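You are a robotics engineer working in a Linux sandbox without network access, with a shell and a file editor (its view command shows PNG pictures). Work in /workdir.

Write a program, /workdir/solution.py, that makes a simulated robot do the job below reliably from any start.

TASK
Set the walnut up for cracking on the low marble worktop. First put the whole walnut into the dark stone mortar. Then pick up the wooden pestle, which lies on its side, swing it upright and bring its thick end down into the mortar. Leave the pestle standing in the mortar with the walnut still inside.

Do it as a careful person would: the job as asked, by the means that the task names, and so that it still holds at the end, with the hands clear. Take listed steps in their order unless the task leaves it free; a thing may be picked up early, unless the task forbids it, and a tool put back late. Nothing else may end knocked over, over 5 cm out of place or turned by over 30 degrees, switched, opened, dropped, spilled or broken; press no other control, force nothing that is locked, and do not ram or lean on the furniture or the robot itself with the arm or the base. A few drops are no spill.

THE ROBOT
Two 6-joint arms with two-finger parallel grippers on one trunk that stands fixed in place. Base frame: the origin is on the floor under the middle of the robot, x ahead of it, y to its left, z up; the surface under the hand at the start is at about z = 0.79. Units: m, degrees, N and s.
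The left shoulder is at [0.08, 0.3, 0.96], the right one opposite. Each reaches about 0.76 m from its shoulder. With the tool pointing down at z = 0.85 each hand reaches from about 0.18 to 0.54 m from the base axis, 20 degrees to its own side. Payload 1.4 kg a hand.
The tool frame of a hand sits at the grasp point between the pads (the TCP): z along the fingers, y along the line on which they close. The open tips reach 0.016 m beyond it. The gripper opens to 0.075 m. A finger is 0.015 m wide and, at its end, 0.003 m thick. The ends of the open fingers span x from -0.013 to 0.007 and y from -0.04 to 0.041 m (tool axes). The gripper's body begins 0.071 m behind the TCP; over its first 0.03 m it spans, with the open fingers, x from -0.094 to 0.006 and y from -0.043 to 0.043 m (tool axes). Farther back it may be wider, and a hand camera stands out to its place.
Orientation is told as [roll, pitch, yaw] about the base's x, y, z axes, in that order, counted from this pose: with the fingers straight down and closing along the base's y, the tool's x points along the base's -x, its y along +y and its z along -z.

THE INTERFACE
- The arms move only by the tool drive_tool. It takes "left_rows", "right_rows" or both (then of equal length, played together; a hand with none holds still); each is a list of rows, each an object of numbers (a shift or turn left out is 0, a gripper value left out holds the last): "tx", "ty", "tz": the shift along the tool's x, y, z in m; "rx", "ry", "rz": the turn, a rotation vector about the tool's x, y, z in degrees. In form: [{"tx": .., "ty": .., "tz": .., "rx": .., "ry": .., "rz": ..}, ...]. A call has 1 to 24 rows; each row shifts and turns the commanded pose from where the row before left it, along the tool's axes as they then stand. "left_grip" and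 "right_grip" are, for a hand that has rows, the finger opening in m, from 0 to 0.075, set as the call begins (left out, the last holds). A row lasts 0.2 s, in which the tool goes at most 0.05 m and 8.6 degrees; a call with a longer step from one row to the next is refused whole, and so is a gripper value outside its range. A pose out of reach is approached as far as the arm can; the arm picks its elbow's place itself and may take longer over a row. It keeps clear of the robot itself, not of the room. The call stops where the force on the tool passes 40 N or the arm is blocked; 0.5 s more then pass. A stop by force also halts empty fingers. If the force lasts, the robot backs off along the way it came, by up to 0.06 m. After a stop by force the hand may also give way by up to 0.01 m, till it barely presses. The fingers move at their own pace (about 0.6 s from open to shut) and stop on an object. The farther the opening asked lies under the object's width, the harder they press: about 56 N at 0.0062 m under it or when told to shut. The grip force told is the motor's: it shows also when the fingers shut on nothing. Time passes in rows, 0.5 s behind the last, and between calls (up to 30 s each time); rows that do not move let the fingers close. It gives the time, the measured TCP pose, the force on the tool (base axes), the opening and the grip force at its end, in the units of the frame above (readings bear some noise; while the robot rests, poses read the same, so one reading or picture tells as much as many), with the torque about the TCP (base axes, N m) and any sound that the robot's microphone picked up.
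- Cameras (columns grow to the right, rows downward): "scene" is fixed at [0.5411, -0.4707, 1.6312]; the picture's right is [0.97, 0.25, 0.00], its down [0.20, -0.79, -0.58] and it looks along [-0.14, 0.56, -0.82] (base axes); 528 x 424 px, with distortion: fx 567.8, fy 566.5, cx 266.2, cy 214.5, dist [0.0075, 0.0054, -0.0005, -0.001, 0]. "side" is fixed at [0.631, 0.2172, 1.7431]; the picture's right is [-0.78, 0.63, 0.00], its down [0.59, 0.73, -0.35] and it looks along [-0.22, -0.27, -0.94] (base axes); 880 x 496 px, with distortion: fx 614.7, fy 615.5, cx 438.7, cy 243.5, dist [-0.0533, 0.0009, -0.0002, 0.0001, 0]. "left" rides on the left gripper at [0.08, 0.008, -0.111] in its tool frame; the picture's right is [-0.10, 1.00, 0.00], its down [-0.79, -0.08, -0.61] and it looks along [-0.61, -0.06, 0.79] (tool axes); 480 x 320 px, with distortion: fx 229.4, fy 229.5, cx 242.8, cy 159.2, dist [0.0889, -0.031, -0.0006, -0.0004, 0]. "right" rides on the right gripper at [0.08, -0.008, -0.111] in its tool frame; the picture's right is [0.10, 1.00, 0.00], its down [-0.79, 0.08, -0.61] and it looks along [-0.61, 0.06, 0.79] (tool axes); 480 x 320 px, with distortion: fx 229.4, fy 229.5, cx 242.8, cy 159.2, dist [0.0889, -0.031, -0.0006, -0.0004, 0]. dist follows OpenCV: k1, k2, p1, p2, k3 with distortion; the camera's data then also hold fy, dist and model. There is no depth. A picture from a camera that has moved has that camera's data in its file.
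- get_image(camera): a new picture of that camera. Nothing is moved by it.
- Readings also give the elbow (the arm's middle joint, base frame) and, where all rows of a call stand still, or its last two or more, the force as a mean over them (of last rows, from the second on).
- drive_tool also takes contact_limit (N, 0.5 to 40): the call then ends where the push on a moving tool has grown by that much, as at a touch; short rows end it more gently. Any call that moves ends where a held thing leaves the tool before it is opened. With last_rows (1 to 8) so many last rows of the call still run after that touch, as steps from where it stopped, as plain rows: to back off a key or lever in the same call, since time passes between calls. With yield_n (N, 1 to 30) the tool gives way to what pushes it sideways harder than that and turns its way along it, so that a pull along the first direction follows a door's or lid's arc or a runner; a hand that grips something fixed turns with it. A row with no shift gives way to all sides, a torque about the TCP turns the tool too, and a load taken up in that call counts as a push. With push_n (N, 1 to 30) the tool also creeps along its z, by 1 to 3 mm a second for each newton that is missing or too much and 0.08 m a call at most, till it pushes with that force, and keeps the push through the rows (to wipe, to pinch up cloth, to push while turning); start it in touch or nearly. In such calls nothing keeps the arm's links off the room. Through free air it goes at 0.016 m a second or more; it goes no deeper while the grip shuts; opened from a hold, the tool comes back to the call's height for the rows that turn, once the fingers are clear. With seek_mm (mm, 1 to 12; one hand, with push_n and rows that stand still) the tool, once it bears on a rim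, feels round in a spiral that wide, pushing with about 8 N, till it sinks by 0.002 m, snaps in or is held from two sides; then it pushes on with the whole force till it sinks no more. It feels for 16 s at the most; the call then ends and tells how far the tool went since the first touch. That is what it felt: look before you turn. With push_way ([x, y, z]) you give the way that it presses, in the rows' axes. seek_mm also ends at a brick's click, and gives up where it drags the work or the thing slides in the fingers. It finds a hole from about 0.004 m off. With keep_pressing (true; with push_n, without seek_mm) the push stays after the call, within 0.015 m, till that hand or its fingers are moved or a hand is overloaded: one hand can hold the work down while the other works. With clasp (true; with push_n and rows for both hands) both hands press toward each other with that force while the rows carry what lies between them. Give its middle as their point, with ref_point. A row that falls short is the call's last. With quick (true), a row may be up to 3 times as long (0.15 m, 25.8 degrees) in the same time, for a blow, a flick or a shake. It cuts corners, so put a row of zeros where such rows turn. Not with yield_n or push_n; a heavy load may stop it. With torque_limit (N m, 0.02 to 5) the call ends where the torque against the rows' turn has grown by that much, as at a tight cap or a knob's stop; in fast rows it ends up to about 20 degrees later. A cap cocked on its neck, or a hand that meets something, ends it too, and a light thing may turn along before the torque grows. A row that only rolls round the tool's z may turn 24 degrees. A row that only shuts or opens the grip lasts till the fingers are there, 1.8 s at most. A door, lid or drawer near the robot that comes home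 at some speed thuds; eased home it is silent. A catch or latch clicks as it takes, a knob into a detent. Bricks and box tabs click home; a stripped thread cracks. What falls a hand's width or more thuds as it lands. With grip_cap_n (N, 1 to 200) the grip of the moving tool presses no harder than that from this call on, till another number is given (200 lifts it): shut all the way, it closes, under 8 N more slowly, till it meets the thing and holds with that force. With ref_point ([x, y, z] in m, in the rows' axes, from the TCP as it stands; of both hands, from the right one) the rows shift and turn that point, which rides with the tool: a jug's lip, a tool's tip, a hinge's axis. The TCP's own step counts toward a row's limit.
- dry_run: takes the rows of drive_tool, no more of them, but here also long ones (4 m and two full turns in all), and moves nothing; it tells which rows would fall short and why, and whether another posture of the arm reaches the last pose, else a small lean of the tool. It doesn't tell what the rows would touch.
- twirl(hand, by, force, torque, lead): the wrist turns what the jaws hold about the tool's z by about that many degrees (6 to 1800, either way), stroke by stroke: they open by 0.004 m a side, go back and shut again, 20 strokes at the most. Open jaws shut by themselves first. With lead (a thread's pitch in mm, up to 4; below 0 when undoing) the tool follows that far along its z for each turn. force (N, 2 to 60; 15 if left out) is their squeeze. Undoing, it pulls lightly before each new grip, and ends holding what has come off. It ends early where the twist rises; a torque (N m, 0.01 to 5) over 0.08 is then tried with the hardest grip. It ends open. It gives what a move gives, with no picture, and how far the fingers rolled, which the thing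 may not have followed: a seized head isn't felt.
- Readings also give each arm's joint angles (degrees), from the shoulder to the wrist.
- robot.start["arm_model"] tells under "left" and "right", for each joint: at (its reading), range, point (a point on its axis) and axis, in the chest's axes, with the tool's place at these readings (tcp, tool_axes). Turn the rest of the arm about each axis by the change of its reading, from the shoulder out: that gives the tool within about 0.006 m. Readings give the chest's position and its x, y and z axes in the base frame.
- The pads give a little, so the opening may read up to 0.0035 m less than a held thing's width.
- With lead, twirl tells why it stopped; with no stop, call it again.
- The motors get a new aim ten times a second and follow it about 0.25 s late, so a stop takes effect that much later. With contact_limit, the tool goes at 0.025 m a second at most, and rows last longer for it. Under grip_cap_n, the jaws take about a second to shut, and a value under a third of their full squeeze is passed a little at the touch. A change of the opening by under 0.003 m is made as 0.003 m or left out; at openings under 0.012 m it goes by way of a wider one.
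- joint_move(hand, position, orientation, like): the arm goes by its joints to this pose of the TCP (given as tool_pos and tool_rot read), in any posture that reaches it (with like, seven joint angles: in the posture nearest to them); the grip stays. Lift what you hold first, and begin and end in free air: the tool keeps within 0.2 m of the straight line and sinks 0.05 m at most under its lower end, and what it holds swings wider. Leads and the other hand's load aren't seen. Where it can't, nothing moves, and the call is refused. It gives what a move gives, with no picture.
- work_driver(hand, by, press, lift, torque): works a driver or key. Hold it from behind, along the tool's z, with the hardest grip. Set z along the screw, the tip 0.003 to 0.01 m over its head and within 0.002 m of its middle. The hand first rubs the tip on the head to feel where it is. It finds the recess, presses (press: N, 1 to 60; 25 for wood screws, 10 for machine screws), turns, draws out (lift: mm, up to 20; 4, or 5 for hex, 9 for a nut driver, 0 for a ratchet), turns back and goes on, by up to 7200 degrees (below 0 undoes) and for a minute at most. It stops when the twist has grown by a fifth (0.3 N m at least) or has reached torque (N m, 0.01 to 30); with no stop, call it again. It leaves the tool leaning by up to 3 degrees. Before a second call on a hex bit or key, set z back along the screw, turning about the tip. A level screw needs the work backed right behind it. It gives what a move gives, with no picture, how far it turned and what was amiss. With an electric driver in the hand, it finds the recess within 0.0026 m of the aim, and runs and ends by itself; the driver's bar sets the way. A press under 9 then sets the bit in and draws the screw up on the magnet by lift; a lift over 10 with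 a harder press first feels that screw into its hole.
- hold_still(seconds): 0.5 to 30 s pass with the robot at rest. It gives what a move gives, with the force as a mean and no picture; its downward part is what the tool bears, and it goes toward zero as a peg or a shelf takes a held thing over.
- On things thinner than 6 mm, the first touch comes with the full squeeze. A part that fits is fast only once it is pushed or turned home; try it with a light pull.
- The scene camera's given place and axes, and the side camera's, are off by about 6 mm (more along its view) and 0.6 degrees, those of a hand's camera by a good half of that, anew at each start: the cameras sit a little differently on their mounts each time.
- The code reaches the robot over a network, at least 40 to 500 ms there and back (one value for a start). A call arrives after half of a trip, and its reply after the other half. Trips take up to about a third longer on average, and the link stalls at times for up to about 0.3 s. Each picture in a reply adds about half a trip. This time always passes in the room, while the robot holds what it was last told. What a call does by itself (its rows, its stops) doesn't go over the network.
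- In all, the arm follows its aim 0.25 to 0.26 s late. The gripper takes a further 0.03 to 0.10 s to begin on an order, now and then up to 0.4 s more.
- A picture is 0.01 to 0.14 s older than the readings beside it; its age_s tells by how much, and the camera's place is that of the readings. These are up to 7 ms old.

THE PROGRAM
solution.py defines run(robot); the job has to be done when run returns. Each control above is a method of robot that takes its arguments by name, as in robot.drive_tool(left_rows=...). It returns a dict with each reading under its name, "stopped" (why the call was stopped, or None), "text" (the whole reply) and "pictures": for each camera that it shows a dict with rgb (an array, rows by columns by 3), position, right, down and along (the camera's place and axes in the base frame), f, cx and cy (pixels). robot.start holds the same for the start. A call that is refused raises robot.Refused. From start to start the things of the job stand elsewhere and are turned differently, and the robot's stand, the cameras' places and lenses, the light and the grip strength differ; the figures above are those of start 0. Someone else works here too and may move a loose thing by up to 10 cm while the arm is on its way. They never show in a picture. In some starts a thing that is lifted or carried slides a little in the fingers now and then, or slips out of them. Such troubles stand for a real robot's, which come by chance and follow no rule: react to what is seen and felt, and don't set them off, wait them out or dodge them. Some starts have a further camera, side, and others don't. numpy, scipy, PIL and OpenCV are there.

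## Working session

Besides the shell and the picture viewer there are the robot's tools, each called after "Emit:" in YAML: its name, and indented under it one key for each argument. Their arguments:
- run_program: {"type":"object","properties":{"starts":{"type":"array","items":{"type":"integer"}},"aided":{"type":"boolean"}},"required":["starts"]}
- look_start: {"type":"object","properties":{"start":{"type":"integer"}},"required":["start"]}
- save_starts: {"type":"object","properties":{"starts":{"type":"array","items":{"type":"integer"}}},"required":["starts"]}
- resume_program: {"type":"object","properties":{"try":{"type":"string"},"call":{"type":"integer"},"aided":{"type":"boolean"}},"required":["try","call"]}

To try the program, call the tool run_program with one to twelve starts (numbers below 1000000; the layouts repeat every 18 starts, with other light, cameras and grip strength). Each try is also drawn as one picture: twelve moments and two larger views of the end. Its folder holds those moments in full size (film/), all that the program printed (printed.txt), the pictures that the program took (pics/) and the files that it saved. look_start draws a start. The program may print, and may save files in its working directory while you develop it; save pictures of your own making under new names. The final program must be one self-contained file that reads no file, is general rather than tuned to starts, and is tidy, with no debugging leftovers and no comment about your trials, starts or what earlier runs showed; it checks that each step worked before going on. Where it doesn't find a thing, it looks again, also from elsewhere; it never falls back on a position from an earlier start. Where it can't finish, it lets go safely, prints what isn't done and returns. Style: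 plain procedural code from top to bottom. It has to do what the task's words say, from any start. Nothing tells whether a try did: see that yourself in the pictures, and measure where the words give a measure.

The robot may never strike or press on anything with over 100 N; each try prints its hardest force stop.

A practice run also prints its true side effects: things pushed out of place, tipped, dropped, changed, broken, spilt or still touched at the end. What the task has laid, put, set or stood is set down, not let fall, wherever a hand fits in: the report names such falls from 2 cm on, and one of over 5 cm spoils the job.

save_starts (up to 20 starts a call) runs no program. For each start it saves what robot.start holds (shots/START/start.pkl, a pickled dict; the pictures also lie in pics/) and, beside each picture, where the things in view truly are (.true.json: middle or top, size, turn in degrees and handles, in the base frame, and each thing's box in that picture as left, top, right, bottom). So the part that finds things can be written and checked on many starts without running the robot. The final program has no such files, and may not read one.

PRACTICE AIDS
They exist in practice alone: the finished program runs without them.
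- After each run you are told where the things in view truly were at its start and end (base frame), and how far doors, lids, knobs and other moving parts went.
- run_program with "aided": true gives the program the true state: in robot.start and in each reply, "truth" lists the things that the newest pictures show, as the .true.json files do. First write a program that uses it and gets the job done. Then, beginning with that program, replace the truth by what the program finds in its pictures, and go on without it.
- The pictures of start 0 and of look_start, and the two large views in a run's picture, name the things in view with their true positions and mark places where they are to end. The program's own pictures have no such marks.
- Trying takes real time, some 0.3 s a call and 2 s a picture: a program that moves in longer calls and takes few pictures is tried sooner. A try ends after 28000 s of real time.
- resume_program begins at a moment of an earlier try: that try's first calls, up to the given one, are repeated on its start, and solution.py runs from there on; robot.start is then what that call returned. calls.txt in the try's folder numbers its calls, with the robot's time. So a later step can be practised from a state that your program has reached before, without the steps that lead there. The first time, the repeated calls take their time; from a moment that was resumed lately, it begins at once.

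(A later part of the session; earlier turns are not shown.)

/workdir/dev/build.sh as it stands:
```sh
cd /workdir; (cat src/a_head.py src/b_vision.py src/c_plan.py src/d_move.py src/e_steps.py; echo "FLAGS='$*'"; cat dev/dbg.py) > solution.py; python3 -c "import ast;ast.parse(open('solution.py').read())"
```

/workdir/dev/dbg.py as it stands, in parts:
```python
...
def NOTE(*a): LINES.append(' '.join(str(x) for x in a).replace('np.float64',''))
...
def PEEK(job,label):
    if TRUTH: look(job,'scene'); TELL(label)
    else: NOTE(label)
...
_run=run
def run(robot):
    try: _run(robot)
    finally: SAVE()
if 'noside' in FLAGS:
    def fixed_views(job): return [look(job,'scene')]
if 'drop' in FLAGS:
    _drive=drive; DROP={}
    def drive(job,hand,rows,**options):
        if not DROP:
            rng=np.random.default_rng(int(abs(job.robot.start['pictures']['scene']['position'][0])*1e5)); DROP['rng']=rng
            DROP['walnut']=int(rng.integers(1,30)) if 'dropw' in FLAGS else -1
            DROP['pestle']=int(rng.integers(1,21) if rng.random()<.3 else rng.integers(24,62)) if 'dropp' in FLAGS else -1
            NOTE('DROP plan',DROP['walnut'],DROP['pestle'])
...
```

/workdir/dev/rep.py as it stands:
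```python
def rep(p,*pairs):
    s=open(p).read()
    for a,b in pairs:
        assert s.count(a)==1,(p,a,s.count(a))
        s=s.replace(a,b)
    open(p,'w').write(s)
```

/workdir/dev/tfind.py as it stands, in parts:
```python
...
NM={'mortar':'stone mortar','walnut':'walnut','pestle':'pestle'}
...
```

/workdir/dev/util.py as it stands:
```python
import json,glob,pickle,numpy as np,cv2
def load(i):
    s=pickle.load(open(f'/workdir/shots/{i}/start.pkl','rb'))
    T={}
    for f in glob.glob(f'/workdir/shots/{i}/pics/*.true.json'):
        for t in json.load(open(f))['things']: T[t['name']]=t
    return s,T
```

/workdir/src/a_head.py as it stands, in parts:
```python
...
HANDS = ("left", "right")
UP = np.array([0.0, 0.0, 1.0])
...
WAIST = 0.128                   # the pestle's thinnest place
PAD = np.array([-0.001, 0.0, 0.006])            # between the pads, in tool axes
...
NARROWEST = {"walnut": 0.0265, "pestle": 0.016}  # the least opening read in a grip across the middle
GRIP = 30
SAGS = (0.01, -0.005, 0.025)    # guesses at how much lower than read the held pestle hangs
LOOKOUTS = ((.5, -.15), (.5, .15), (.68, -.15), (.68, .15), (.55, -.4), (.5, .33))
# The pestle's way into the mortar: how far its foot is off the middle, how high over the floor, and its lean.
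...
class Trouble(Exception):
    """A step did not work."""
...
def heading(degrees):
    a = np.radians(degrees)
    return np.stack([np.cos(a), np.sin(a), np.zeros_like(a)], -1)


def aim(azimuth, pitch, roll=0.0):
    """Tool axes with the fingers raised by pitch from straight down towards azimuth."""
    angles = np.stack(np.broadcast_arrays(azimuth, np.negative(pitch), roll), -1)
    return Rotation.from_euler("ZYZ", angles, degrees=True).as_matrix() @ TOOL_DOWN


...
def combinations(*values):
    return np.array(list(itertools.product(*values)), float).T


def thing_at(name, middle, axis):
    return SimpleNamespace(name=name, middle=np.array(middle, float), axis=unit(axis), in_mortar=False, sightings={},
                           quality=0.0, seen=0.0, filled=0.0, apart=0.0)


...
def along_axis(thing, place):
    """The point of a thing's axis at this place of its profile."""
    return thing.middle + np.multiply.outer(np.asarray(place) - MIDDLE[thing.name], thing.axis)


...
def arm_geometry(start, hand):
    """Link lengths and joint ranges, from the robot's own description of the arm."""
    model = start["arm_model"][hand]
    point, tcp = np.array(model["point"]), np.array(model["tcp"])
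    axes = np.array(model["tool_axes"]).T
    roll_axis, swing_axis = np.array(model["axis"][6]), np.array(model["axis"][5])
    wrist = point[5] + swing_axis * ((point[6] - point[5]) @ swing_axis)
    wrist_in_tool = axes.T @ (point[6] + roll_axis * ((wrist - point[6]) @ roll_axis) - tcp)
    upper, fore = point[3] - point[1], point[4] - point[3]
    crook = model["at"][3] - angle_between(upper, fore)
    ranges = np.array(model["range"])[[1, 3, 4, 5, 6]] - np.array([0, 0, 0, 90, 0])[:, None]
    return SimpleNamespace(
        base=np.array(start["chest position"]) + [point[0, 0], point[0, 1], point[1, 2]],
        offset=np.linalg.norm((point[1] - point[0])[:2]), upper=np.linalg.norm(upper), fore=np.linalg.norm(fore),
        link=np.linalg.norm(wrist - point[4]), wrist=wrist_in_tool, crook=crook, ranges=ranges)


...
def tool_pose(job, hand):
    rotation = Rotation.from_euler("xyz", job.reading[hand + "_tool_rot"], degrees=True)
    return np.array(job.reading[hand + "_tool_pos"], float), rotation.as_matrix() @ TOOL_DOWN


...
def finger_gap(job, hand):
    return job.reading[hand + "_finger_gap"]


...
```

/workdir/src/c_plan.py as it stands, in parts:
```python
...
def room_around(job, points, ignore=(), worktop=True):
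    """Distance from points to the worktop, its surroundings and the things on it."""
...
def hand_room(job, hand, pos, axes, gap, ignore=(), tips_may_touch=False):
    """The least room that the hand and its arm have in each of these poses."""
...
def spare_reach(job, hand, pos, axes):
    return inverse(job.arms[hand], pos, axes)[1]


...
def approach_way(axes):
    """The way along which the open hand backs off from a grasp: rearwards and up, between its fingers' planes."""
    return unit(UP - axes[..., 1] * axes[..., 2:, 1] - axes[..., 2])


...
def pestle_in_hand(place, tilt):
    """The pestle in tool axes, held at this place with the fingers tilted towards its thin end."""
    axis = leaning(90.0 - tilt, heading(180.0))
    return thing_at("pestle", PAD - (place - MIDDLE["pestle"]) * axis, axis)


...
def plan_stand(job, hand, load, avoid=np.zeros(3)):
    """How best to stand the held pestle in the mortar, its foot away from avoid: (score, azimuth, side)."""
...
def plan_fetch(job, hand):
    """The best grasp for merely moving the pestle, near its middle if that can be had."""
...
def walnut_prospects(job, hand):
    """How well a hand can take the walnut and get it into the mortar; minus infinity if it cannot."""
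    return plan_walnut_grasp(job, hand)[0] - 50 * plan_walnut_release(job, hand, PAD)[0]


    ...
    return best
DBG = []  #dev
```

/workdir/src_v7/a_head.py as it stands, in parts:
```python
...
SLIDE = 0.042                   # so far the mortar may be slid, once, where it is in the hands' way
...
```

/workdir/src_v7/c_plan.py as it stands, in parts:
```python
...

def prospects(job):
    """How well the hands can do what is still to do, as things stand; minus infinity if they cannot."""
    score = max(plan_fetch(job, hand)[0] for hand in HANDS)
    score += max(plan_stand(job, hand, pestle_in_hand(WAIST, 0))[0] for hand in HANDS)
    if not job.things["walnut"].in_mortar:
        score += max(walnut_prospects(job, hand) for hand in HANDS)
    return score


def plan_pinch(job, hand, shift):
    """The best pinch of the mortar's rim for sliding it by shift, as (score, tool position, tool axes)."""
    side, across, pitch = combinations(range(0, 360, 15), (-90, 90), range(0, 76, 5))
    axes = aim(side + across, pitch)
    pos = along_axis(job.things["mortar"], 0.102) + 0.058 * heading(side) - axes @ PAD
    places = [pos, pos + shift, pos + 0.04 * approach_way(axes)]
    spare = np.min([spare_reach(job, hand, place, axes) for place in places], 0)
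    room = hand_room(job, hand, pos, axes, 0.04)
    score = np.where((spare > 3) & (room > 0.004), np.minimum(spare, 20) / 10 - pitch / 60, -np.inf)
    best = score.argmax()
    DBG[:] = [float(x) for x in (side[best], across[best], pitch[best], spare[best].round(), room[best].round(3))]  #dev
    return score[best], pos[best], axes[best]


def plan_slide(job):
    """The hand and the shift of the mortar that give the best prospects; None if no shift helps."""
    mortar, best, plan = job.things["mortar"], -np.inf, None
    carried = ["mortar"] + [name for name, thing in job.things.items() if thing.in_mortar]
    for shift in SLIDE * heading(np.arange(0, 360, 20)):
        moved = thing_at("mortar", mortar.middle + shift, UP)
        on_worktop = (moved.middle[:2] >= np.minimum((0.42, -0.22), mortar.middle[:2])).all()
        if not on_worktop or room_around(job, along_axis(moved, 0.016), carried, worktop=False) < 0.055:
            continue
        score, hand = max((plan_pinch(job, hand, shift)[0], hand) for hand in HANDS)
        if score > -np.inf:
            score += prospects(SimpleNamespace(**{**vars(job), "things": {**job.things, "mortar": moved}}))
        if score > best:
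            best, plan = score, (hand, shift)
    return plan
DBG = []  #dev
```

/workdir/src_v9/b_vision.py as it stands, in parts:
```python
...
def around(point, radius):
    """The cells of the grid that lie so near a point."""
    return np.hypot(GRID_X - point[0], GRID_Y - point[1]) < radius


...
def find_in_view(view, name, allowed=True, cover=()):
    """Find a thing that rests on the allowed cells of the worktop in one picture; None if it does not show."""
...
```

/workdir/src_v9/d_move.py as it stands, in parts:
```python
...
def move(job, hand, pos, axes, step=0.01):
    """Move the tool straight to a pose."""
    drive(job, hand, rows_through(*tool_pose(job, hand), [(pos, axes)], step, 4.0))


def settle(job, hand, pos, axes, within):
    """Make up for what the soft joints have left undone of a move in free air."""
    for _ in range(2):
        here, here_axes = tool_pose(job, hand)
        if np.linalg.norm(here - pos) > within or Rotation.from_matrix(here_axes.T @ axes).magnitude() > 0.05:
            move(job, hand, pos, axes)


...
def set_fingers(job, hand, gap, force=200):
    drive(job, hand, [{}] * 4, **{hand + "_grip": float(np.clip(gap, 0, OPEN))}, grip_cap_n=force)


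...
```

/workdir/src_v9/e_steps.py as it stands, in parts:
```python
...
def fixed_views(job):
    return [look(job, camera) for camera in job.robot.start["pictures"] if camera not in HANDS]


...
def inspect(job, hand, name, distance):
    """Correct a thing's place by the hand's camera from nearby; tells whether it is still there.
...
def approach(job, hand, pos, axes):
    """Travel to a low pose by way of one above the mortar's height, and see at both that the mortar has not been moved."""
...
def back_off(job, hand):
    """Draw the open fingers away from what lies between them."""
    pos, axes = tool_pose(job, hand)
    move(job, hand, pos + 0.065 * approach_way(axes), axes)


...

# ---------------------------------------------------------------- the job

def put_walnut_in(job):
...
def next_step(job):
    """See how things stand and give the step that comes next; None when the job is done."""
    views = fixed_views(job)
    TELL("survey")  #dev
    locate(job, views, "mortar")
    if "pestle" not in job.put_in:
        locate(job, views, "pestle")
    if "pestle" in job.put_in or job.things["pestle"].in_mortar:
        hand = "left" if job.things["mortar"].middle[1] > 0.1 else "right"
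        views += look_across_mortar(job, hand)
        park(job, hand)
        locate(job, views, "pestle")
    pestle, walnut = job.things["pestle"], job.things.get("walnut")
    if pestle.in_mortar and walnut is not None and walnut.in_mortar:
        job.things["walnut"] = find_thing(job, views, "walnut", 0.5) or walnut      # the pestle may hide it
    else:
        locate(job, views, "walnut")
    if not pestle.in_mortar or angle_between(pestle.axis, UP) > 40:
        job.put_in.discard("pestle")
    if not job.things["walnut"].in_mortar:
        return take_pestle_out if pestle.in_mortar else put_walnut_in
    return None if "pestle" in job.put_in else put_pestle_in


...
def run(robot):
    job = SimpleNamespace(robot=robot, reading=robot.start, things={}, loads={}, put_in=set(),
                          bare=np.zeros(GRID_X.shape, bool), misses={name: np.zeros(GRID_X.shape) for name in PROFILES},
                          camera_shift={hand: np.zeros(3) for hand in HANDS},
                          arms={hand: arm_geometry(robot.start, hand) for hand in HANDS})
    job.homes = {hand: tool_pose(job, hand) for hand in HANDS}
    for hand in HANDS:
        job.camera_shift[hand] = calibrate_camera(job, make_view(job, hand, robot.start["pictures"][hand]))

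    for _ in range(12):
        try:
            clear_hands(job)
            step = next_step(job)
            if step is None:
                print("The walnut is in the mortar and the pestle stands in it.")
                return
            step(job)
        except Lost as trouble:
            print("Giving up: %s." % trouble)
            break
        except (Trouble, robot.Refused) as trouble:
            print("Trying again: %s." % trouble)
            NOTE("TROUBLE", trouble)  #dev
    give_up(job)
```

```bash
cd /workdir && cp src_v9/*.py src/ && python3 - <<'E'
import sys; sys.path.insert(0,'dev')
from rep import rep
rep('src/a_head.py',
('GRIP = 30\n','GRIP = 30\nSLIDE = 0.038                   # so far the mortar may be slid, once, where it is in the hands\' way\n'))
rep('src/c_plan.py',
('''DBG = []  #dev''','''

def prospects(job):
    """How well the hands can do what is still to do, as things stand; minus infinity if they cannot."""
    score = max(plan_fetch(job, hand)[0] for hand in HANDS)
    score += max(plan_stand(job, hand, pestle_in_hand(WAIST, 0))[0] for hand in HANDS)
    if not job.things["walnut"].in_mortar:
        score += max(walnut_prospects(job, hand) for hand in HANDS)
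    return score


def plan_pinch(job, hand, way):
    """The best pinch of the mortar's rim for sliding it this way, as (score, tool position, tool axes)."""
    side, across, pitch = combinations(range(0, 360, 15), (-90, 90), range(0, 76, 5))
    axes = aim(side + across, pitch)
    pos = along_axis(job.things["mortar"], 0.102) + 0.058 * heading(side) - axes @ PAD
    places = [pos, pos + 0.06 * way, pos + 0.04 * approach_way(axes)]
    spare = np.min([spare_reach(job, hand, place, axes) for place in places], 0)
    room = hand_room(job, hand, pos, axes, 0.04)
    score = np.minimum(spare, 20) / 20 - pitch / 60 + np.abs(heading(side) @ way)       # in line, it does not turn
    score = np.where((spare > 3) & (room > 0.004), score, -np.inf)
    best = score.argmax()
    DBG[:] = [float(x) for x in (side[best], across[best], pitch[best], spare[best].round(), room[best].round(3))]  #dev
    return score[best], pos[best], axes[best]


def plan_slide(job):
    """The hand and the way for sliding the mortar that give the best prospects."""
    mortar, best, plan = job.things["mortar"], -np.inf, None
    carried = ["mortar"] + [name for name, thing in job.things.items() if thing.in_mortar]
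    for way in heading(np.arange(0, 360, 20)):
        moved = thing_at("mortar", mortar.middle + SLIDE * way, UP)
        on_worktop = (moved.middle[:2] >= np.minimum((0.42, -0.22), mortar.middle[:2])).all()
        if not on_worktop or room_around(job, along_axis(moved, 0.016), carried, worktop=False) < 0.055:
            continue
        score, hand = max((plan_pinch(job, hand, way)[0], hand) for hand in HANDS)
        if score > -np.inf:
            score += prospects(SimpleNamespace(**{**vars(job), "things": {**job.things, "mortar": moved}}))
        if score > best:
            best, plan = score, (hand, way)
    if plan is None:
        raise Trouble("sliding the mortar would not help")
    return plan
DBG = []  #dev'''))
rep('src/e_steps.py',
('''# ---------------------------------------------------------------- the job
''','''# ---------------------------------------------------------------- making room

def mortar_shift(job):
    """How far the fixed cameras see the mortar off its last sightings; None where they do not show it."""
    sightings, shifts = job.things["mortar"].sightings, []
    for view in fixed_views(job):
        if view.camera in sightings:
            fit = find_in_view(view, "mortar", around(sightings[view.camera].middle, 0.07))
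            if fit is not None:
                shifts.append(fit.middle - sightings[view.camera].middle)
    NOTE("shifts", np.round(shifts, 4).tolist())  #dev
    return np.mean(shifts, 0) if shifts else None


def drag_mortar(job, hand, way):
    """Draw the pinched mortar along in short strokes, then take the strain off the soft arm."""
    start = aimed = tool_pose(job, hand)[0]
    for _ in range(12):
        pos, axes = tool_pose(job, hand)
        seen = mortar_shift(job)
        short = SLIDE - np.linalg.norm(pos - start if seen is None else seen)
        PEEK(job, "drag")  #dev
        if short < 0.002 or np.linalg.norm(pos - start) > 0.055:
            break
        stroke = np.clip(short, 0.005, 0.015) * way
        move(job, hand, pos + stroke, axes, 0.003)
        aimed = aimed + stroke
    pos, axes = tool_pose(job, hand)
    move(job, hand, pos + 0.8 * (pos - aimed), axes, 0.003)
    PEEK(job, "relaxed")  #dev


def slide_mortar(job):
    """Pinch the mortar's rim and slide it a little, so that the hands can get at everything."""
    job.may_slide = False
    hand, way = plan_slide(job)
    NOTE("slide", hand, way.round(2))  #dev
    job.may_slide = True
    if not inspect(job, hand, "mortar", 0.25):
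        raise Trouble("the mortar is no longer where it was seen")
    score, pos, axes = plan_pinch(job, hand, way)
    NOTE("pinch", hand, score, DBG, pos.round(4))  #dev
    if score == -np.inf:
        raise Trouble("the %s hand cannot get at the mortar's rim" % hand)
    set_fingers(job, hand, 0.04)
    approach(job, hand, pos + 0.04 * approach_way(axes), axes)
    move(job, hand, pos, axes, 0.008)
    settle(job, hand, pos, axes, within=0.005)
    set_fingers(job, hand, 0)
    try:
        if finger_gap(job, hand) > 0.003:
            job.may_slide = False
            drag_mortar(job, hand, way)
    finally:
        set_fingers(job, hand, 0.04)
        back_off(job, hand)


# ---------------------------------------------------------------- the job
'''),
('''    if not job.things["walnut"].in_mortar:
        return take_pestle_out''','''    if job.may_slide and not pestle.in_mortar and prospects(job) == -np.inf:
        return slide_mortar
    if not job.things["walnut"].in_mortar:
        return take_pestle_out'''),
('things={}, loads={}, put_in=set(),\n','things={}, loads={}, put_in=set(), may_slide=True,\n'))
E
sh dev/build.sh short; head -12 runs/021_start172187/calls.txt; head -c 600 runs/021_start172187/printed.txt; echo; head -c 400 runs/023_start172187/printed.txt
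```

```text
1 0.6 s get_image
2 0.9 s get_image
3 7.5 s drive_tool
4 7.7 s get_image
5 9.7 s drive_tool
6 11.7 s drive_tool
7 11.9 s get_image
8 12.3 s get_image
9 16.7 s drive_tool
10 16.9 s get_image
11 17.3 s get_image
12 24.7 s drive_tool
Trying again: the mortar has been moved.
Trying again: the left hand cannot get at the walnut.
Trying again: the left hand cannot get at the walnut.
Trying again: the left hand cannot get at the walnut.
Trying again: the left hand cannot get at the walnut.
Trying again: the left hand cannot get at the walnut.
Trying again: the left hand cannot get at the walnut.
Trying again: the left hand cannot get at the walnut.
Trying again: the left hand cannot get at the walnut.
Trying again: the left hand cannot get at the walnut.
Trying again: the left hand cannot get at the walnut.
Trying again: the l
Trying again: the mortar has been moved.
The walnut is in the mortar and the pestle stands in it.
```

Emit:
resume_program:
  try: "032_start2"
  call: 5
  aided: true

```text
start 2: the program crashed; ended at 13 s after 0 calls; force stops 0; side effects: none; picture: runs/033_start2/film.png
truly, at the start (base frame, m): walnut middle [0.612, -0.102, 0.806], turned 3.0 degrees; stone mortar middle [0.441, -0.042, 0.848], turned 165.0 degrees; pestle middle [0.55, 0.15, 0.807], turned 0.0 degrees; curtain ring middle [0.332, 0.318, 0.7], slid to 0.0 (shut 0.0, open 0.08); curtain ring middle [0.332, -0.252, 0.7], slid to 0.0 (shut 0.0, open 0.478); curtain ring middle [0.332, -0.366, 0.7], slid to 0.0 (shut 0.0, open 0.558); curtain ring middle [0.332, 0.176, 0.7], slid to 0.0 (shut 0.0, open 0.159); pecorino piece middle [0.62, -0.39, 0.825], turned -96.0 degrees; curtain ring middle [0.332, -0.455, 0.7], slid to 0.0 (shut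 0.0, open 0.638); curtain ring middle [0.332, -0.14, 0.7], slid to 0.0 (shut 0.0, open 0.399); pecorino piece middle [0.62, -0.45, 0.825], turned -82.0 degrees; wooden board middle [0.65, -0.42, 0.8], turned -90.0 degrees; dry bread crust middle [0.675, -0.39, 0.825], turned -98.0 degrees; curtain ring middle [0.332, 0.055, 0.7], slid to 0.0 (shut 0.0, open 0.239); dry bread crust middle [0.675, -0.45, 0.825], turned -95.0 degrees; curtain ring middle [0.332, -0.051, 0.7], slid to 0.0 (shut 0.0, open 0.319)
truly, at the end (base frame, m): walnut middle [0.612, -0.102, 0.806], turned 3.0 degrees; stone mortar middle [0.499, -0.116, 0.848], turned 166.0 degrees; pestle middle [0.55, 0.15, 0.807], turned 0.0 degrees; curtain ring middle [0.332, 0.318, 0.7], slid to 0.0 (shut 0.0, open 0.08); curtain ring middle [0.332, 0.176, 0.7], slid to 0.0 (shut 0.0, open 0.159); curtain ring middle [0.332, -0.252, 0.7], slid to 0.0 (shut 0.0, open 0.478); curtain ring middle [0.332, -0.366, 0.7], slid to 0.0 (shut 0.0, open 0.558); pecorino piece middle [0.62, -0.39, 0.825], turned -96.0 degrees; pecorino piece middle [0.62, -0.45, 0.825], turned -82.0 degrees; curtain ring middle [0.332, -0.455, 0.7], slid to 0.0 (shut 0.0, open 0.638); curtain ring middle [0.332, -0.14, 0.7], slid to 0.0 (shut 0.0, open 0.399); wooden board middle [0.65, -0.42, 0.8], turned -90.0 degrees; dry bread crust middle [0.675, -0.39, 0.825], turned -98.0 degrees; curtain ring middle [0.332, 0.055, 0.7], slid to 0.0 (shut 0.0, open 0.239); dry bread crust middle [0.675, -0.45, 0.825], turned -95.0 degrees
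truly, parts that move: curtain ring slides from 0 (shut) to 80 (open) mm: 0 at the start, 0 to 0 on the way, 0 at the end; curtain ring slides from 0 (shut) to 478 (open) mm: 0 at the start, 0 to 0 on the way, 0 at the end; curtain ring slides from 0 (shut) to 558 (open) mm: 0 at the start, 0 to 0 on the way, 0 at the end; curtain ring slides from 0 (shut) to 159 (open) mm: 0 at the start, 0 to 0 on the way, 0 at the end; curtain ring slides from 0 (shut) to 638 (open) mm: 0 at the start, 0 to 0 on the way, 0 at the end; curtain ring slides from 0 (shut) to 399 (open) mm: 0 at the start, 0 to 0 on the way, 0 at the end; curtain ring slides from 0 (shut) to 239 (open) mm: 0 at the start, 0 to 0 on the way, 0 at the end; curtain ring slides from 0 (shut) to 319 (open) mm: 0 at the start, 0 to 0 on the way, 0 at the end
Traceback (most recent call last):
  File "solution.py", line 1649, in run
    try: _run(robot)
         ~~~~^^^^^^^
  File "solution.py", line 1595, in run
    job.camera_shift[hand] = calibrate_camera(job, make_view(job, hand, robot.start["pictures"][hand]))
                                                                        ~~~~~~~~~~~~~~~~~~~~~~~^^^^^^
KeyError: 'left'
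```

```bash
cd /workdir && python3 - <<'E'
import sys; sys.path.insert(0,'dev')
from rep import rep
rep('dev/dbg.py',('''def run(robot):
    try:''','''def run(robot):
    if 'left' not in robot.start.get('pictures',{}) or 'arm_model' not in robot.start:
        s=dict(robot.start); s['pictures']={}
        NOTE('resumed with',sorted(robot.start))
        for c in ('scene','side','left','right'):
            try: s['pictures'][c]=robot.get_image(camera=c)['pictures'][c]
            except robot.Refused: pass
        r=robot.hold_still(seconds=0.5)
        for k in r:
            if k not in('pictures',): s[k]=r[k]
        s.setdefault('arm_model',ARM); s.setdefault('chest position',[0,0,.96]); robot.start=s
    try:'''))
import pickle
s=pickle.load(open('shots/2/start.pkl','rb'))
import numpy as np, json
arm=json.loads(json.dumps(s['arm_model'],default=lambda a:np.asarray(a).tolist()))
t=open('dev/dbg.py').read()
open('dev/dbg.py','w').write(t.replace("LOG=[];","ARM=%r\nLOG=[];"%arm,1))
E
sh dev/build.sh short
```

```text
(no output)
```

Emit:
resume_program:
  try: "032_start2"
  call: 5
  aided: true

```text
start 2: the program ran to its end; ended at 113 s after 81 calls; force stops 0; side effects: mortar was pushed out of place; picture: runs/034_start2/film.png
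truly, at the start (base frame, m): walnut middle [0.612, -0.102, 0.806], turned 3.0 degrees; stone mortar middle [0.441, -0.042, 0.848], turned 165.0 degrees; pestle middle [0.55, 0.15, 0.807], turned 0.0 degrees; curtain ring middle [0.332, 0.318, 0.7], slid to 0.0 (shut 0.0, open 0.08); curtain ring middle [0.332, -0.252, 0.7], slid to 0.0 (shut 0.0, open 0.478); curtain ring middle [0.332, -0.366, 0.7], slid to 0.0 (shut 0.0, open 0.558); curtain ring middle [0.332, 0.176, 0.7], slid to 0.0 (shut 0.0, open 0.159); pecorino piece middle [0.62, -0.39, 0.825], turned -96.0 degrees; curtain ring middle [0.332, -0.455, 0.7], slid to 0.0 (shut 0.0, open 0.638); curtain ring middle [0.332, -0.14, 0.7], slid to 0.0 (shut 0.0, open 0.399); pecorino piece middle [0.62, -0.45, 0.825], turned -82.0 degrees; wooden board middle [0.65, -0.42, 0.8], turned -90.0 degrees; dry bread crust middle [0.675, -0.39, 0.825], turned -98.0 degrees; curtain ring middle [0.332, 0.055, 0.7], slid to 0.0 (shut 0.0, open 0.239); dry bread crust middle [0.675, -0.45, 0.825], turned -95.0 degrees; curtain ring middle [0.332, -0.051, 0.7], slid to 0.0 (shut 0.0, open 0.319)
truly, at the end (base frame, m): walnut middle [0.463, -0.091, 0.836], turned -2.0 degrees; stone mortar middle [0.462, -0.095, 0.848], turned 174.0 degrees; pestle middle [0.55, 0.15, 0.807], turned 0.0 degrees; curtain ring middle [0.332, 0.318, 0.7], slid to 0.0 (shut 0.0, open 0.08); curtain ring middle [0.332, 0.176, 0.7], slid to 0.0 (shut 0.0, open 0.159); pecorino piece middle [0.62, -0.39, 0.825], turned -96.0 degrees; curtain ring middle [0.332, -0.252, 0.7], slid to 0.0 (shut 0.0, open 0.478); curtain ring middle [0.332, -0.366, 0.7], slid to 0.0 (shut 0.0, open 0.558); pecorino piece middle [0.62, -0.45, 0.825], turned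 -82.0 degrees; curtain ring middle [0.332, 0.055, 0.7], slid to 0.0 (shut 0.0, open 0.239); dry bread crust middle [0.675, -0.39, 0.825], turned -98.0 degrees; wooden board middle [0.65, -0.42, 0.8], turned -90.0 degrees; curtain ring middle [0.332, -0.14, 0.7], slid to 0.0 (shut 0.0, open 0.399); curtain ring middle [0.332, -0.455, 0.7], slid to 0.0 (shut 0.0, open 0.638); dry bread crust middle [0.675, -0.45, 0.825], turned -95.0 degrees
truly, parts that move: curtain ring slides from 0 (shut) to 80 (open) mm: 0 at the start, 0 to 0 on the way, 0 at the end; curtain ring slides from 0 (shut) to 478 (open) mm: 0 at the start, 0 to 0 on the way, 0 at the end; curtain ring slides from 0 (shut) to 558 (open) mm: 0 at the start, 0 to 0 on the way, 0 at the end; curtain ring slides from 0 (shut) to 159 (open) mm: 0 at the start, 0 to 0 on the way, 0 at the end; curtain ring slides from 0 (shut) to 638 (open) mm: 0 at the start, 0 to 0 on the way, 0 at the end; curtain ring slides from 0 (shut) to 399 (open) mm: 0 at the start, 0 to 0 on the way, 0 at the end; curtain ring slides from 0 (shut) to 239 (open) mm: 0 at the start, 0 to 0 on the way, 0 at the end; curtain ring slides from 0 (shut) to 319 (open) mm: 0 at the start, 0 to 0 on the way, 0 at the end
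The walnut is in the mortar and the pestle stands in it.
```

```bash
cd /workdir && awk '/^slide/{p=1} p{print} /^target/{p=0}' runs/034_start2/trace.txt | grep -v "still\|travel\|^scene\|^side" | cut -c1-150 | sed 's/| walnut.*//' | head -60; ls runs/034_start2; grep -n "out of place" -r runs/*/*.txt | head
```

```text
slide right [-0.94  0.34  0.  ]
    c3 t39 r n12  -> [0.4632, -0.1298, 1.0168] [-0.3, -15.8, 22.8] gap 0.0750 F[-11.5, -5.4, -6.3] 
close #2 mortar [ 0.5017 -0.1055  0.8526] [-0.01 -0.03  1.  ] q 0.95 seen 0.94 fill 0.97 apart 0.98 strain 1.1 vs truth [ 3. 10.  5.]
pinch right 1.7461946980917455 [165.0, -90.0, 15.0, 21.0, 0.016] [ 0.445  -0.093   0.8975]
    c5 t41 r n4 {'right_grip': 0.04, 'grip_cap_n': 200} -> [0.464, -0.129, 1.0131] [-0.2, -15.7, 22.9] gap 0.0400 F[3.4, 1.0, 1.0] 
    c6 t44 r n8  -> [0.4453, -0.0999, 0.9521] [-1.7, -15.8, 74.9] gap 0.0400 F[5.2, 3.0, 2.1] 
    c9 t45 r n1  -> [0.4433, -0.0973, 0.9482] [-1.1, -16.0, 75.4] gap 0.0400 F[-4.6, -2.1, -0.6] 
    c12 t48 r n7  -> [0.4467, -0.0934, 0.8962] [-0.1, -15.3, 75.3] gap 0.0400 F[1.9, 0.1, 3.1] 
    c13 t49 r n4 {'right_grip': 0.0, 'grip_cap_n': 200} -> [0.45, -0.1019, 0.8984] [-1.5, -13.8, 74.4] gap 0.0113 F[-0.6, -2.1, 2.0] 
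shifts [[0.0064, -0.0034, -0.0004]]
TRUE drag #9 mortar [0.506, -0.117, 0.849] y174.0 t2 z[0.789, 0.91] 
    c17 t52 r n5  -> [0.4463, -0.0999, 0.8969] [-2.9, -14.2, 74.2] gap 0.0113 F[5.1, -1.9, 2.9] 
shifts [[0.0043, -0.002, -0.0007]]
TRUE drag #12 mortar [0.504, -0.117, 0.849] y173.0 t1 z[0.789, 0.908] 
    c21 t54 r n5  -> [0.4418, -0.0977, 0.8959] [-4.8, -14.3, 74.2] gap 0.0113 F[9.2, -2.1, 1.8] 
shifts [[0.0015, -0.0026, -0.0012]]
TRUE drag #15 mortar [0.501, -0.116, 0.849] y173.0 t2 z[0.789, 0.91] 
    c25 t57 r n5  -> [0.4321, -0.0926, 0.8958] [-6.0, -14.1, 75.1] gap 0.0113 F[10.2, -0.4, 1.3] 
shifts [[-0.0075, 0.0027, -0.0009]]
TRUE drag #18 mortar [0.493, -0.11, 0.85] y174.0 t3 z[0.788, 0.912] 
    c29 t60 r n5  -> [0.4181, -0.0854, 0.8963] [-5.6, -14.4, 75.0] gap 0.0112 F[9.8, -1.2, 0.2] 
shifts [[-0.0216, 0.009, -0.0018]]
TRUE drag #21 mortar [0.48, -0.103, 0.85] y174.0 t2 z[0.788, 0.911] 
    c33 t62 r n5  -> [0.3999, -0.0771, 0.8964] [-4.8, -14.7, 75.2] gap 0.0112 F[9.0, -0.3, 0.9] 
shifts [[-0.0397, 0.0193, -0.0014]]
TRUE drag #24 mortar [0.461, -0.094, 0.849] y174.0 t2 z[0.789, 0.91] 
    c37 t65 r n6  -> [0.4034, -0.0771, 0.8966] [-3.5, -14.4, 74.6] gap 0.0112 F[0.3, -3.9, -0.8] 
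TRUE relaxed #25 mortar [0.462, -0.094, 0.849] y174.0 t1 z[0.79, 0.907] 
    c39 t67 r n4 {'right_grip': 0.04, 'grip_cap_n': 200} -> [0.3925, -0.0709, 0.8958] [-0.9, -14.5, 75.2] gap 0.0403 F[-2.6, -3.8, -1.3] 
    c40 t69 r n7  -> [0.3862, -0.0761, 0.9511] [1.1, -13.8, 75.2] gap 0.0402 F[4.2, 2.4, -1.5] 
    c41 t72 r n12  -> [0.4042, -0.3005, 0.9941] [0.3, -18.8, 1.0] gap 0.0402 F[6.8, 1.3, 3.5] 
TRUE survey #27 mortar [0.462, -0.095, 0.848] y174.0 t0 z[0.79, 0.906] 
located False #27 mortar [ 0.4679 -0.0898  0.848 ] [0. 0. 1.] q 0.00 vs truth [6. 5. 0.]
located False #27 pestle [0.5548 0.1549 0.8065] [ 1.   -0.   -0.03] q 0.00 vs truth [ 5.  5. -1.]
located False #27 walnut [ 0.6177 -0.0979  0.8055] [ 0.97 -0.24  0.  ] q 0.00 vs truth [ 6.  4. -1.]
    c44 t80 r n13  -> [0.5242, -0.1393, 0.971] [-0.2, -21.0, 19.2] gap 0.0402 F[-12.4, -4.7, -3.2] 
close #28 walnut [ 0.6192 -0.092   0.8075] [ 0.96 -0.29  0.01] q 0.82 seen 1.00 fill 0.89 apart 1.00 strain 0.4 vs truth [ 7. 10.  2.]
beside #28 mortar [ 0.466  -0.0861  0.8514] [ 0.02 -0.03  1.  ] q 1.00 seen 0.39 fill 0.98 apart 1.00 strain 1.2 vs truth [4. 9. 3.]
    c46 t84 r n4 {'right_grip': 0.065, 'grip_cap_n': 200} -> [0.5244, -0.1402, 0.9717] [-0.2, -21.1, 19.1] gap 0.0652 F[0.2, 0.7, 0.5] 
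    c47 t85 r n5  -> [0.6114, -0.0971, 0.9511] [-3.6, -38.1, 37.4] gap 0.0652 F[-8.0, -2.4, -0.6] 
    c50 t87 r n3  -> [0.6038, -0.101, 0.8624] [0.0, -30.3, 35.6] gap 0.0652 F[-13.8, -4.3, -1.7] 
follow #33 walnut [ 0.616  -0.0978  0.8093] [ 0.94 -0.33  0.01] q 0.77 seen 1.00 fill 0.91 apart 1.00 strain 0.5 vs truth [4. 4. 3.]
    c54 t89 r n4  -> [0.6087, -0.0999, 0.8326] [0.1, -30.0, 35.5] gap 0.0652 F[-13.5, -4.5, -0.4] 
follow #34 walnut [ 0.6135 -0.1007  0.8099] [ 0.96 -0.27  0.01] q 0.92 seen 1.00 fill 0.91 apart 1.00 strain 0.2 vs truth [1. 1. 4.]
    c56 t90 r n3  -> [0.6126, -0.1027, 0.8164] [0.0, -30.1, 35.3] gap 0.0652 F[5.5, 1.7, 2.0] 
follow #35 walnut [ 0.6134 -0.1009  0.8107] [ 0.96 -0.28  0.01] q 0.95 seen 1.00 fill 0.91 apart 1.00 strain 0.2 vs truth [1. 1. 5.]
target [ 0.6103 -0.1032  0.8154] [ 0.6126 -0.1027  0.8164]
calls.txt
film
film.png
log.pkl
pics
printed.txt
solution.py
trace.txt
```

```bash
cd /workdir && sed -n 30,48p runs/034_start2/calls.txt | tr '\n' ';'; cat > solution.py <<'E'
def run(robot):
    robot.drive_tool(right_rows=[{"ty": 0.0}]*6, right_grip=0.045)
    robot.drive_tool(right_rows=[{"tz": -0.01}]*8)
E
```

```text
30 52.7 s get_image;31 54.4 s drive_tool;32 54.5 s get_image;33 54.7 s get_image;34 55.3 s get_image;35 57.1 s drive_tool;36 57.2 s get_image;37 57.4 s get_image;38 58.0 s get_image;39 59.7 s drive_tool;40 59.8 s get_image;41 60.0 s get_image;42 60.6 s get_image;43 62.3 s drive_tool;44 62.4 s get_image;45 62.6 s get_image;46 63.5 s get_image;47 65.4 s drive_tool;48 65.5 s get_image;
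```

Emit:
resume_program:
  try: "034_start2"
  call: 39

```text
start 2: the program ran to its end; ended at 64 s after 2 calls; force stops 0; side effects: mortar was pushed out of place; picture: runs/035_start2/film.png
truly, at the start (base frame, m): walnut middle [0.612, -0.102, 0.806], turned 3.0 degrees; stone mortar middle [0.441, -0.042, 0.848], turned 165.0 degrees; pestle middle [0.55, 0.15, 0.807], turned 0.0 degrees; curtain ring middle [0.332, 0.318, 0.7], slid to 0.0 (shut 0.0, open 0.08); curtain ring middle [0.332, -0.252, 0.7], slid to 0.0 (shut 0.0, open 0.478); curtain ring middle [0.332, -0.366, 0.7], slid to 0.0 (shut 0.0, open 0.558); curtain ring middle [0.332, 0.176, 0.7], slid to 0.0 (shut 0.0, open 0.159); pecorino piece middle [0.62, -0.39, 0.825], turned -96.0 degrees; curtain ring middle [0.332, -0.455, 0.7], slid to 0.0 (shut 0.0, open 0.638); curtain ring middle [0.332, -0.14, 0.7], slid to 0.0 (shut 0.0, open 0.399); pecorino piece middle [0.62, -0.45, 0.825], turned -82.0 degrees; wooden board middle [0.65, -0.42, 0.8], turned -90.0 degrees; dry bread crust middle [0.675, -0.39, 0.825], turned -98.0 degrees; curtain ring middle [0.332, 0.055, 0.7], slid to 0.0 (shut 0.0, open 0.239); dry bread crust middle [0.675, -0.45, 0.825], turned -95.0 degrees; curtain ring middle [0.332, -0.051, 0.7], slid to 0.0 (shut 0.0, open 0.319)
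truly, at the end (base frame, m): walnut middle [0.612, -0.102, 0.806], turned 3.0 degrees; stone mortar middle [0.478, -0.102, 0.848], turned 175.0 degrees; pestle middle [0.55, 0.15, 0.807], turned 0.0 degrees; curtain ring middle [0.332, 0.318, 0.7], slid to 0.0 (shut 0.0, open 0.08); curtain ring middle [0.332, 0.176, 0.7], slid to 0.0 (shut 0.0, open 0.159); curtain ring middle [0.332, -0.14, 0.7], slid to 0.0 (shut 0.0, open 0.399); curtain ring middle [0.332, 0.055, 0.7], slid to 0.0 (shut 0.0, open 0.239); curtain ring middle [0.332, -0.252, 0.7], slid to 0.0 (shut 0.0, open 0.478); curtain ring middle [0.332, -0.366, 0.7], slid to 0.0 (shut 0.0, open 0.558); pecorino piece middle [0.62, -0.39, 0.825], turned -96.0 degrees; dry bread crust middle [0.675, -0.39, 0.825], turned -98.0 degrees; curtain ring middle [0.332, -0.455, 0.7], slid to 0.0 (shut 0.0, open 0.638); pecorino piece middle [0.62, -0.45, 0.825], turned -82.0 degrees; wooden board middle [0.65, -0.42, 0.8], turned -90.0 degrees
truly, parts that move: curtain ring slides from 0 (shut) to 80 (open) mm: 0 at the start, 0 to 0 on the way, 0 at the end; curtain ring slides from 0 (shut) to 478 (open) mm: 0 at the start, 0 to 0 on the way, 0 at the end; curtain ring slides from 0 (shut) to 558 (open) mm: 0 at the start, 0 to 0 on the way, 0 at the end; curtain ring slides from 0 (shut) to 159 (open) mm: 0 at the start, 0 to 0 on the way, 0 at the end; curtain ring slides from 0 (shut) to 638 (open) mm: 0 at the start, 0 to 0 on the way, 0 at the end; curtain ring slides from 0 (shut) to 399 (open) mm: 0 at the start, 0 to 0 on the way, 0 at the end; curtain ring slides from 0 (shut) to 239 (open) mm: 0 at the start, 0 to 0 on the way, 0 at the end; curtain ring slides from 0 (shut) to 319 (open) mm: 0 at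 the start, 0 to 0 on the way, 0 at the end
```

```bash
cd /workdir && cat >> dev/dbg.py <<'E'
if 'onlyslide' in FLAGS:
    _next2=next_step
    def next_step(job):
        _next2(job)
        return slide_mortar if job.may_slide else None
E
sh dev/build.sh onlyslide
```

```text
(no output)
```

Emit:
run_program:
  starts: [8]
  aided: true

```text
start 8: the program ran to its end; ended at 88 s after 54 calls; force stops 0; side effects: none; picture: runs/036_start8/film.png
truly, at the start (base frame, m): walnut middle [0.443, -0.266, 0.806], turned -55.0 degrees; stone mortar middle [0.472, -0.039, 0.848], turned 103.0 degrees; pestle middle [0.55, 0.1, 0.807], turned 0.0 degrees; curtain ring middle [0.332, -0.302, 0.7], slid to 0.0 (shut 0.0, open 0.478); curtain ring middle [0.332, -0.19, 0.7], slid to 0.0 (shut 0.0, open 0.399); curtain ring middle [0.332, 0.126, 0.7], slid to 0.0 (shut 0.0, open 0.159); pecorino piece middle [0.62, -0.44, 0.825], turned -96.0 degrees; curtain ring middle [0.332, -0.101, 0.7], slid to 0.0 (shut 0.0, open 0.319); pecorino piece middle [0.62, -0.5, 0.825], turned -82.0 degrees; wooden board middle [0.65, -0.47, 0.8], turned -90.0 degrees; dry bread crust middle [0.675, -0.44, 0.825], turned -98.0 degrees; dry bread crust middle [0.675, -0.5, 0.825], turned -95.0 degrees
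truly, at the end (base frame, m): walnut middle [0.443, -0.266, 0.806], turned -55.0 degrees; stone mortar middle [0.532, -0.106, 0.848], turned 104.0 degrees; pestle middle [0.55, 0.1, 0.807], turned 0.0 degrees; curtain ring middle [0.332, 0.126, 0.7], slid to 0.0 (shut 0.0, open 0.159); pecorino piece middle [0.62, -0.44, 0.825], turned -96.0 degrees; pecorino piece middle [0.62, -0.5, 0.825], turned -82.0 degrees; dry bread crust middle [0.675, -0.44, 0.825], turned -98.0 degrees; wooden board middle [0.65, -0.47, 0.8], turned -90.0 degrees; dry bread crust middle [0.675, -0.5, 0.825], turned -95.0 degrees
truly, parts that move: curtain ring slides from 0 (shut) to 478 (open) mm: 0 at the start, 0 to 0 on the way, 0 at the end; curtain ring slides from 0 (shut) to 399 (open) mm: 0 at the start, 0 to 0 on the way, 0 at the end; curtain ring slides from 0 (shut) to 159 (open) mm: 0 at the start, 0 to 0 on the way, 0 at the end; curtain ring slides from 0 (shut) to 319 (open) mm: 0 at the start, 0 to 0 on the way, 0 at the end
Trying again: the mortar has been moved.
The walnut is in the mortar and the pestle stands in it.
```

```bash
cd /workdir && grep "^slide\|^pinch\|TRUE\|TROUBLE\|^shifts" runs/036_start8/trace.txt | cut -c1-150 | sed 's/| walnut.*//'
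```

```text
TRUE survey #1 mortar [0.472, -0.039, 0.848] y103.0 t0 z[0.79, 0.906] 
slide right [-0.77  0.64  0.  ]
pinch right 1.7461946980917455 [135.0, -90.0, 15.0, 21.0, 0.016] [4.269e-01 4.000e-04 8.975e-01]
TROUBLE the mortar has been moved
TRUE survey #10 mortar [0.534, -0.105, 0.848] y101.0 t0 z[0.79, 0.906] 
slide right [ 0.5  -0.87  0.  ]
pinch right 1.6666666666666665 [120.0, -90.0, 20.0, 25.0, 0.016] [ 0.4984 -0.0551  0.8973]
shifts [[-0.0004, -0.0042, -0.0034], [0.0014, -0.0015, -0.0015]]
TRUE drag #18 mortar [0.534, -0.106, 0.849] y102.0 t1 z[0.789, 0.908] 
shifts [[0.0005, -0.0075, -0.0033], [0.0027, -0.0037, -0.0015]]
TRUE drag #21 mortar [0.534, -0.107, 0.849] y103.0 t2 z[0.788, 0.91] 
shifts [[0.0018, -0.0111, -0.0036], [0.0047, -0.0073, -0.0015]]
TRUE drag #24 mortar [0.535, -0.109, 0.851] y104.0 t4 z[0.787, 0.915] 
shifts [[0.0037, -0.015, -0.0037]]
TRUE drag #27 mortar [0.536, -0.112, 0.852] y104.0 t6 z[0.786, 0.919] 
shifts [[0.035, 0.0138, -0.0036]]
TRUE drag #30 mortar [0.538, -0.114, 0.854] y105.0 t9 z[0.784, 0.924] 
TRUE relaxed #31 mortar [0.536, -0.111, 0.852] y105.0 t6 z[0.786, 0.918] 
TRUE survey #33 mortar [0.532, -0.106, 0.848] y104.0 t0 z[0.79, 0.906] 
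```

```bash
cd /workdir && python3 - <<'E'
import sys,glob,re; sys.path.insert(0,'dev')
from tfind import *
from collections import defaultdict
mv=defaultdict(lambda:[0,0,0,0])
for d in glob.glob('runs/*_start*'):
    try: t=open(d+'/printed.txt').read()
    except: continue
    k=int(d.split('start')[1])%18; mv[k][0]+=1
    mv[k][1]+='mortar has been moved' in t or 'mortar is no longer' in t; mv[k][2]+='walnut is no longer' in t; mv[k][3]+='pestle is no longer' in t
for i in range(18):
    T=load(i)[1]; print(i,*[np.round(T[NM[n]]['centre'][:2],2) for n in ('mortar','walnut','pestle')],mv[i])
E
```

```text
0 [0.47 0.  ] [ 0.63 -0.12] [0.55 0.15] [10, 0, 0, 0]
1 [ 0.67 -0.04] [ 0.65 -0.17] [0.6  0.15] [7, 2, 0, 1]
2 [ 0.44 -0.04] [ 0.61 -0.1 ] [0.55 0.15] [12, 1, 1, 1]
3 [ 0.61 -0.07] [ 0.4  -0.12] [0.55 0.15] [5, 0, 0, 0]
4 [0.76 0.02] [ 0.46 -0.13] [0.6 0.2] [13, 0, 1, 0]
5 [ 0.62 -0.03] [ 0.41 -0.18] [0.5 0.1] [6, 0, 0, 0]
6 [0.64 0.  ] [ 0.6  -0.19] [0.55 0.2 ] [7, 0, 0, 0]
7 [ 0.66 -0.03] [ 0.47 -0.07] [0.6  0.15] [9, 0, 0, 0]
8 [ 0.47 -0.04] [ 0.44 -0.27] [0.55 0.1 ] [7, 1, 0, 0]
9 [ 0.46 -0.11] [ 0.49 -0.22] [0.5 0.1] [14, 1, 1, 0]
10 [ 0.68 -0.11] [ 0.52 -0.13] [0.6 0.2] [6, 0, 0, 0]
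11 [ 0.68 -0.03] [ 0.64 -0.24] [0.6 0.1] [7, 0, 1, 1]
12 [ 0.7  -0.04] [ 0.64 -0.24] [0.6 0.1] [9, 0, 0, 2]
13 [ 0.62 -0.16] [ 0.4  -0.16] [0.55 0.15] [5, 0, 0, 0]
14 [ 0.69 -0.01] [ 0.46 -0.09] [0.6  0.15] [7, 0, 0, 0]
15 [0.62 0.02] [ 0.51 -0.12] [0.55 0.2 ] [5, 0, 0, 0]
16 [ 0.55 -0.17] [ 0.38 -0.23] [0.5  0.15] [6, 0, 0, 0]
17 [ 0.47 -0.02] [ 0.6 -0.1] [0.55 0.2 ] [9, 6, 0, 0]
```

```bash
cd /workdir && python3 - <<'E'
import sys; sys.path.insert(0,'dev')
from rep import rep
rep('src/c_plan.py',
('''    side, across, pitch = combinations(range(0, 360, 15), (-90, 90), range(0, 76, 5))
''','''    side, across, pitch = combinations((-30, -15, 0, 15, 30), (-90, 90), range(0, 76, 5))     # pushed, it would tip
    cost, side = np.abs(side) / 60 + pitch / 60, side + np.degrees(np.arctan2(way[1], way[0]))
'''),
('''    score = np.minimum(spare, 20) / 20 - pitch / 60 + np.abs(heading(side) @ way)       # in line, it does not turn
    score = np.where((spare > 3) & (room > 0.004), score, -np.inf)
''','''    score = np.where((spare > 3) & (room > 0.004), np.minimum(spare, 20) / 20 - cost, -np.inf)
'''))
E
sh dev/build.sh onlyslide
```

```text
(no output)
```

Emit:
run_program:
  starts: [0]
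  aided: true

```text
start 0: the program ran to its end; ended at 58 s after 43 calls; force stops 0; side effects: none; picture: runs/037_start0/film.png
truly, at the start (base frame, m): walnut middle [0.633, -0.116, 0.806], turned 31.0 degrees; stone mortar middle [0.469, 0.004, 0.848], turned -8.0 degrees; pestle middle [0.55, 0.15, 0.807], turned 0.0 degrees; curtain ring middle [0.332, 0.176, 0.7], slid to 0.0 (shut 0.0, open 0.159); pecorino piece middle [0.62, -0.39, 0.825], turned -96.0 degrees; curtain ring middle [0.332, -0.14, 0.7], slid to 0.0 (shut 0.0, open 0.399); pecorino piece middle [0.62, -0.45, 0.825], turned -82.0 degrees; wooden board middle [0.65, -0.42, 0.8], turned -90.0 degrees; dry bread crust middle [0.675, -0.39, 0.825], turned -98.0 degrees; curtain ring middle [0.332, 0.055, 0.7], slid to 0.0 (shut 0.0, open 0.239); dry bread crust middle [0.675, -0.45, 0.825], turned -95.0 degrees
truly, at the end (base frame, m): walnut middle [0.633, -0.116, 0.806], turned 31.0 degrees; stone mortar middle [0.445, 0.031, 0.848], turned -1.0 degrees; pestle middle [0.55, 0.15, 0.807], turned 0.0 degrees; curtain ring middle [0.332, 0.176, 0.7], slid to 0.0 (shut 0.0, open 0.159); pecorino piece middle [0.62, -0.39, 0.825], turned -96.0 degrees; pecorino piece middle [0.62, -0.45, 0.825], turned -82.0 degrees; dry bread crust middle [0.675, -0.39, 0.825], turned -98.0 degrees; wooden board middle [0.65, -0.42, 0.8], turned -90.0 degrees; curtain ring middle [0.332, 0.055, 0.7], slid to 0.0 (shut 0.0, open 0.239); dry bread crust middle [0.675, -0.45, 0.825], turned -95.0 degrees
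truly, parts that move: curtain ring slides from 0 (shut) to 159 (open) mm: 0 at the start, 0 to 0 on the way, 0 at the end; curtain ring slides from 0 (shut) to 399 (open) mm: 0 at the start, 0 to 0 on the way, 0 at the end; curtain ring slides from 0 (shut) to 239 (open) mm: 0 at the start, 0 to 0 on the way, 0 at the end
The walnut is in the mortar and the pestle stands in it.
```

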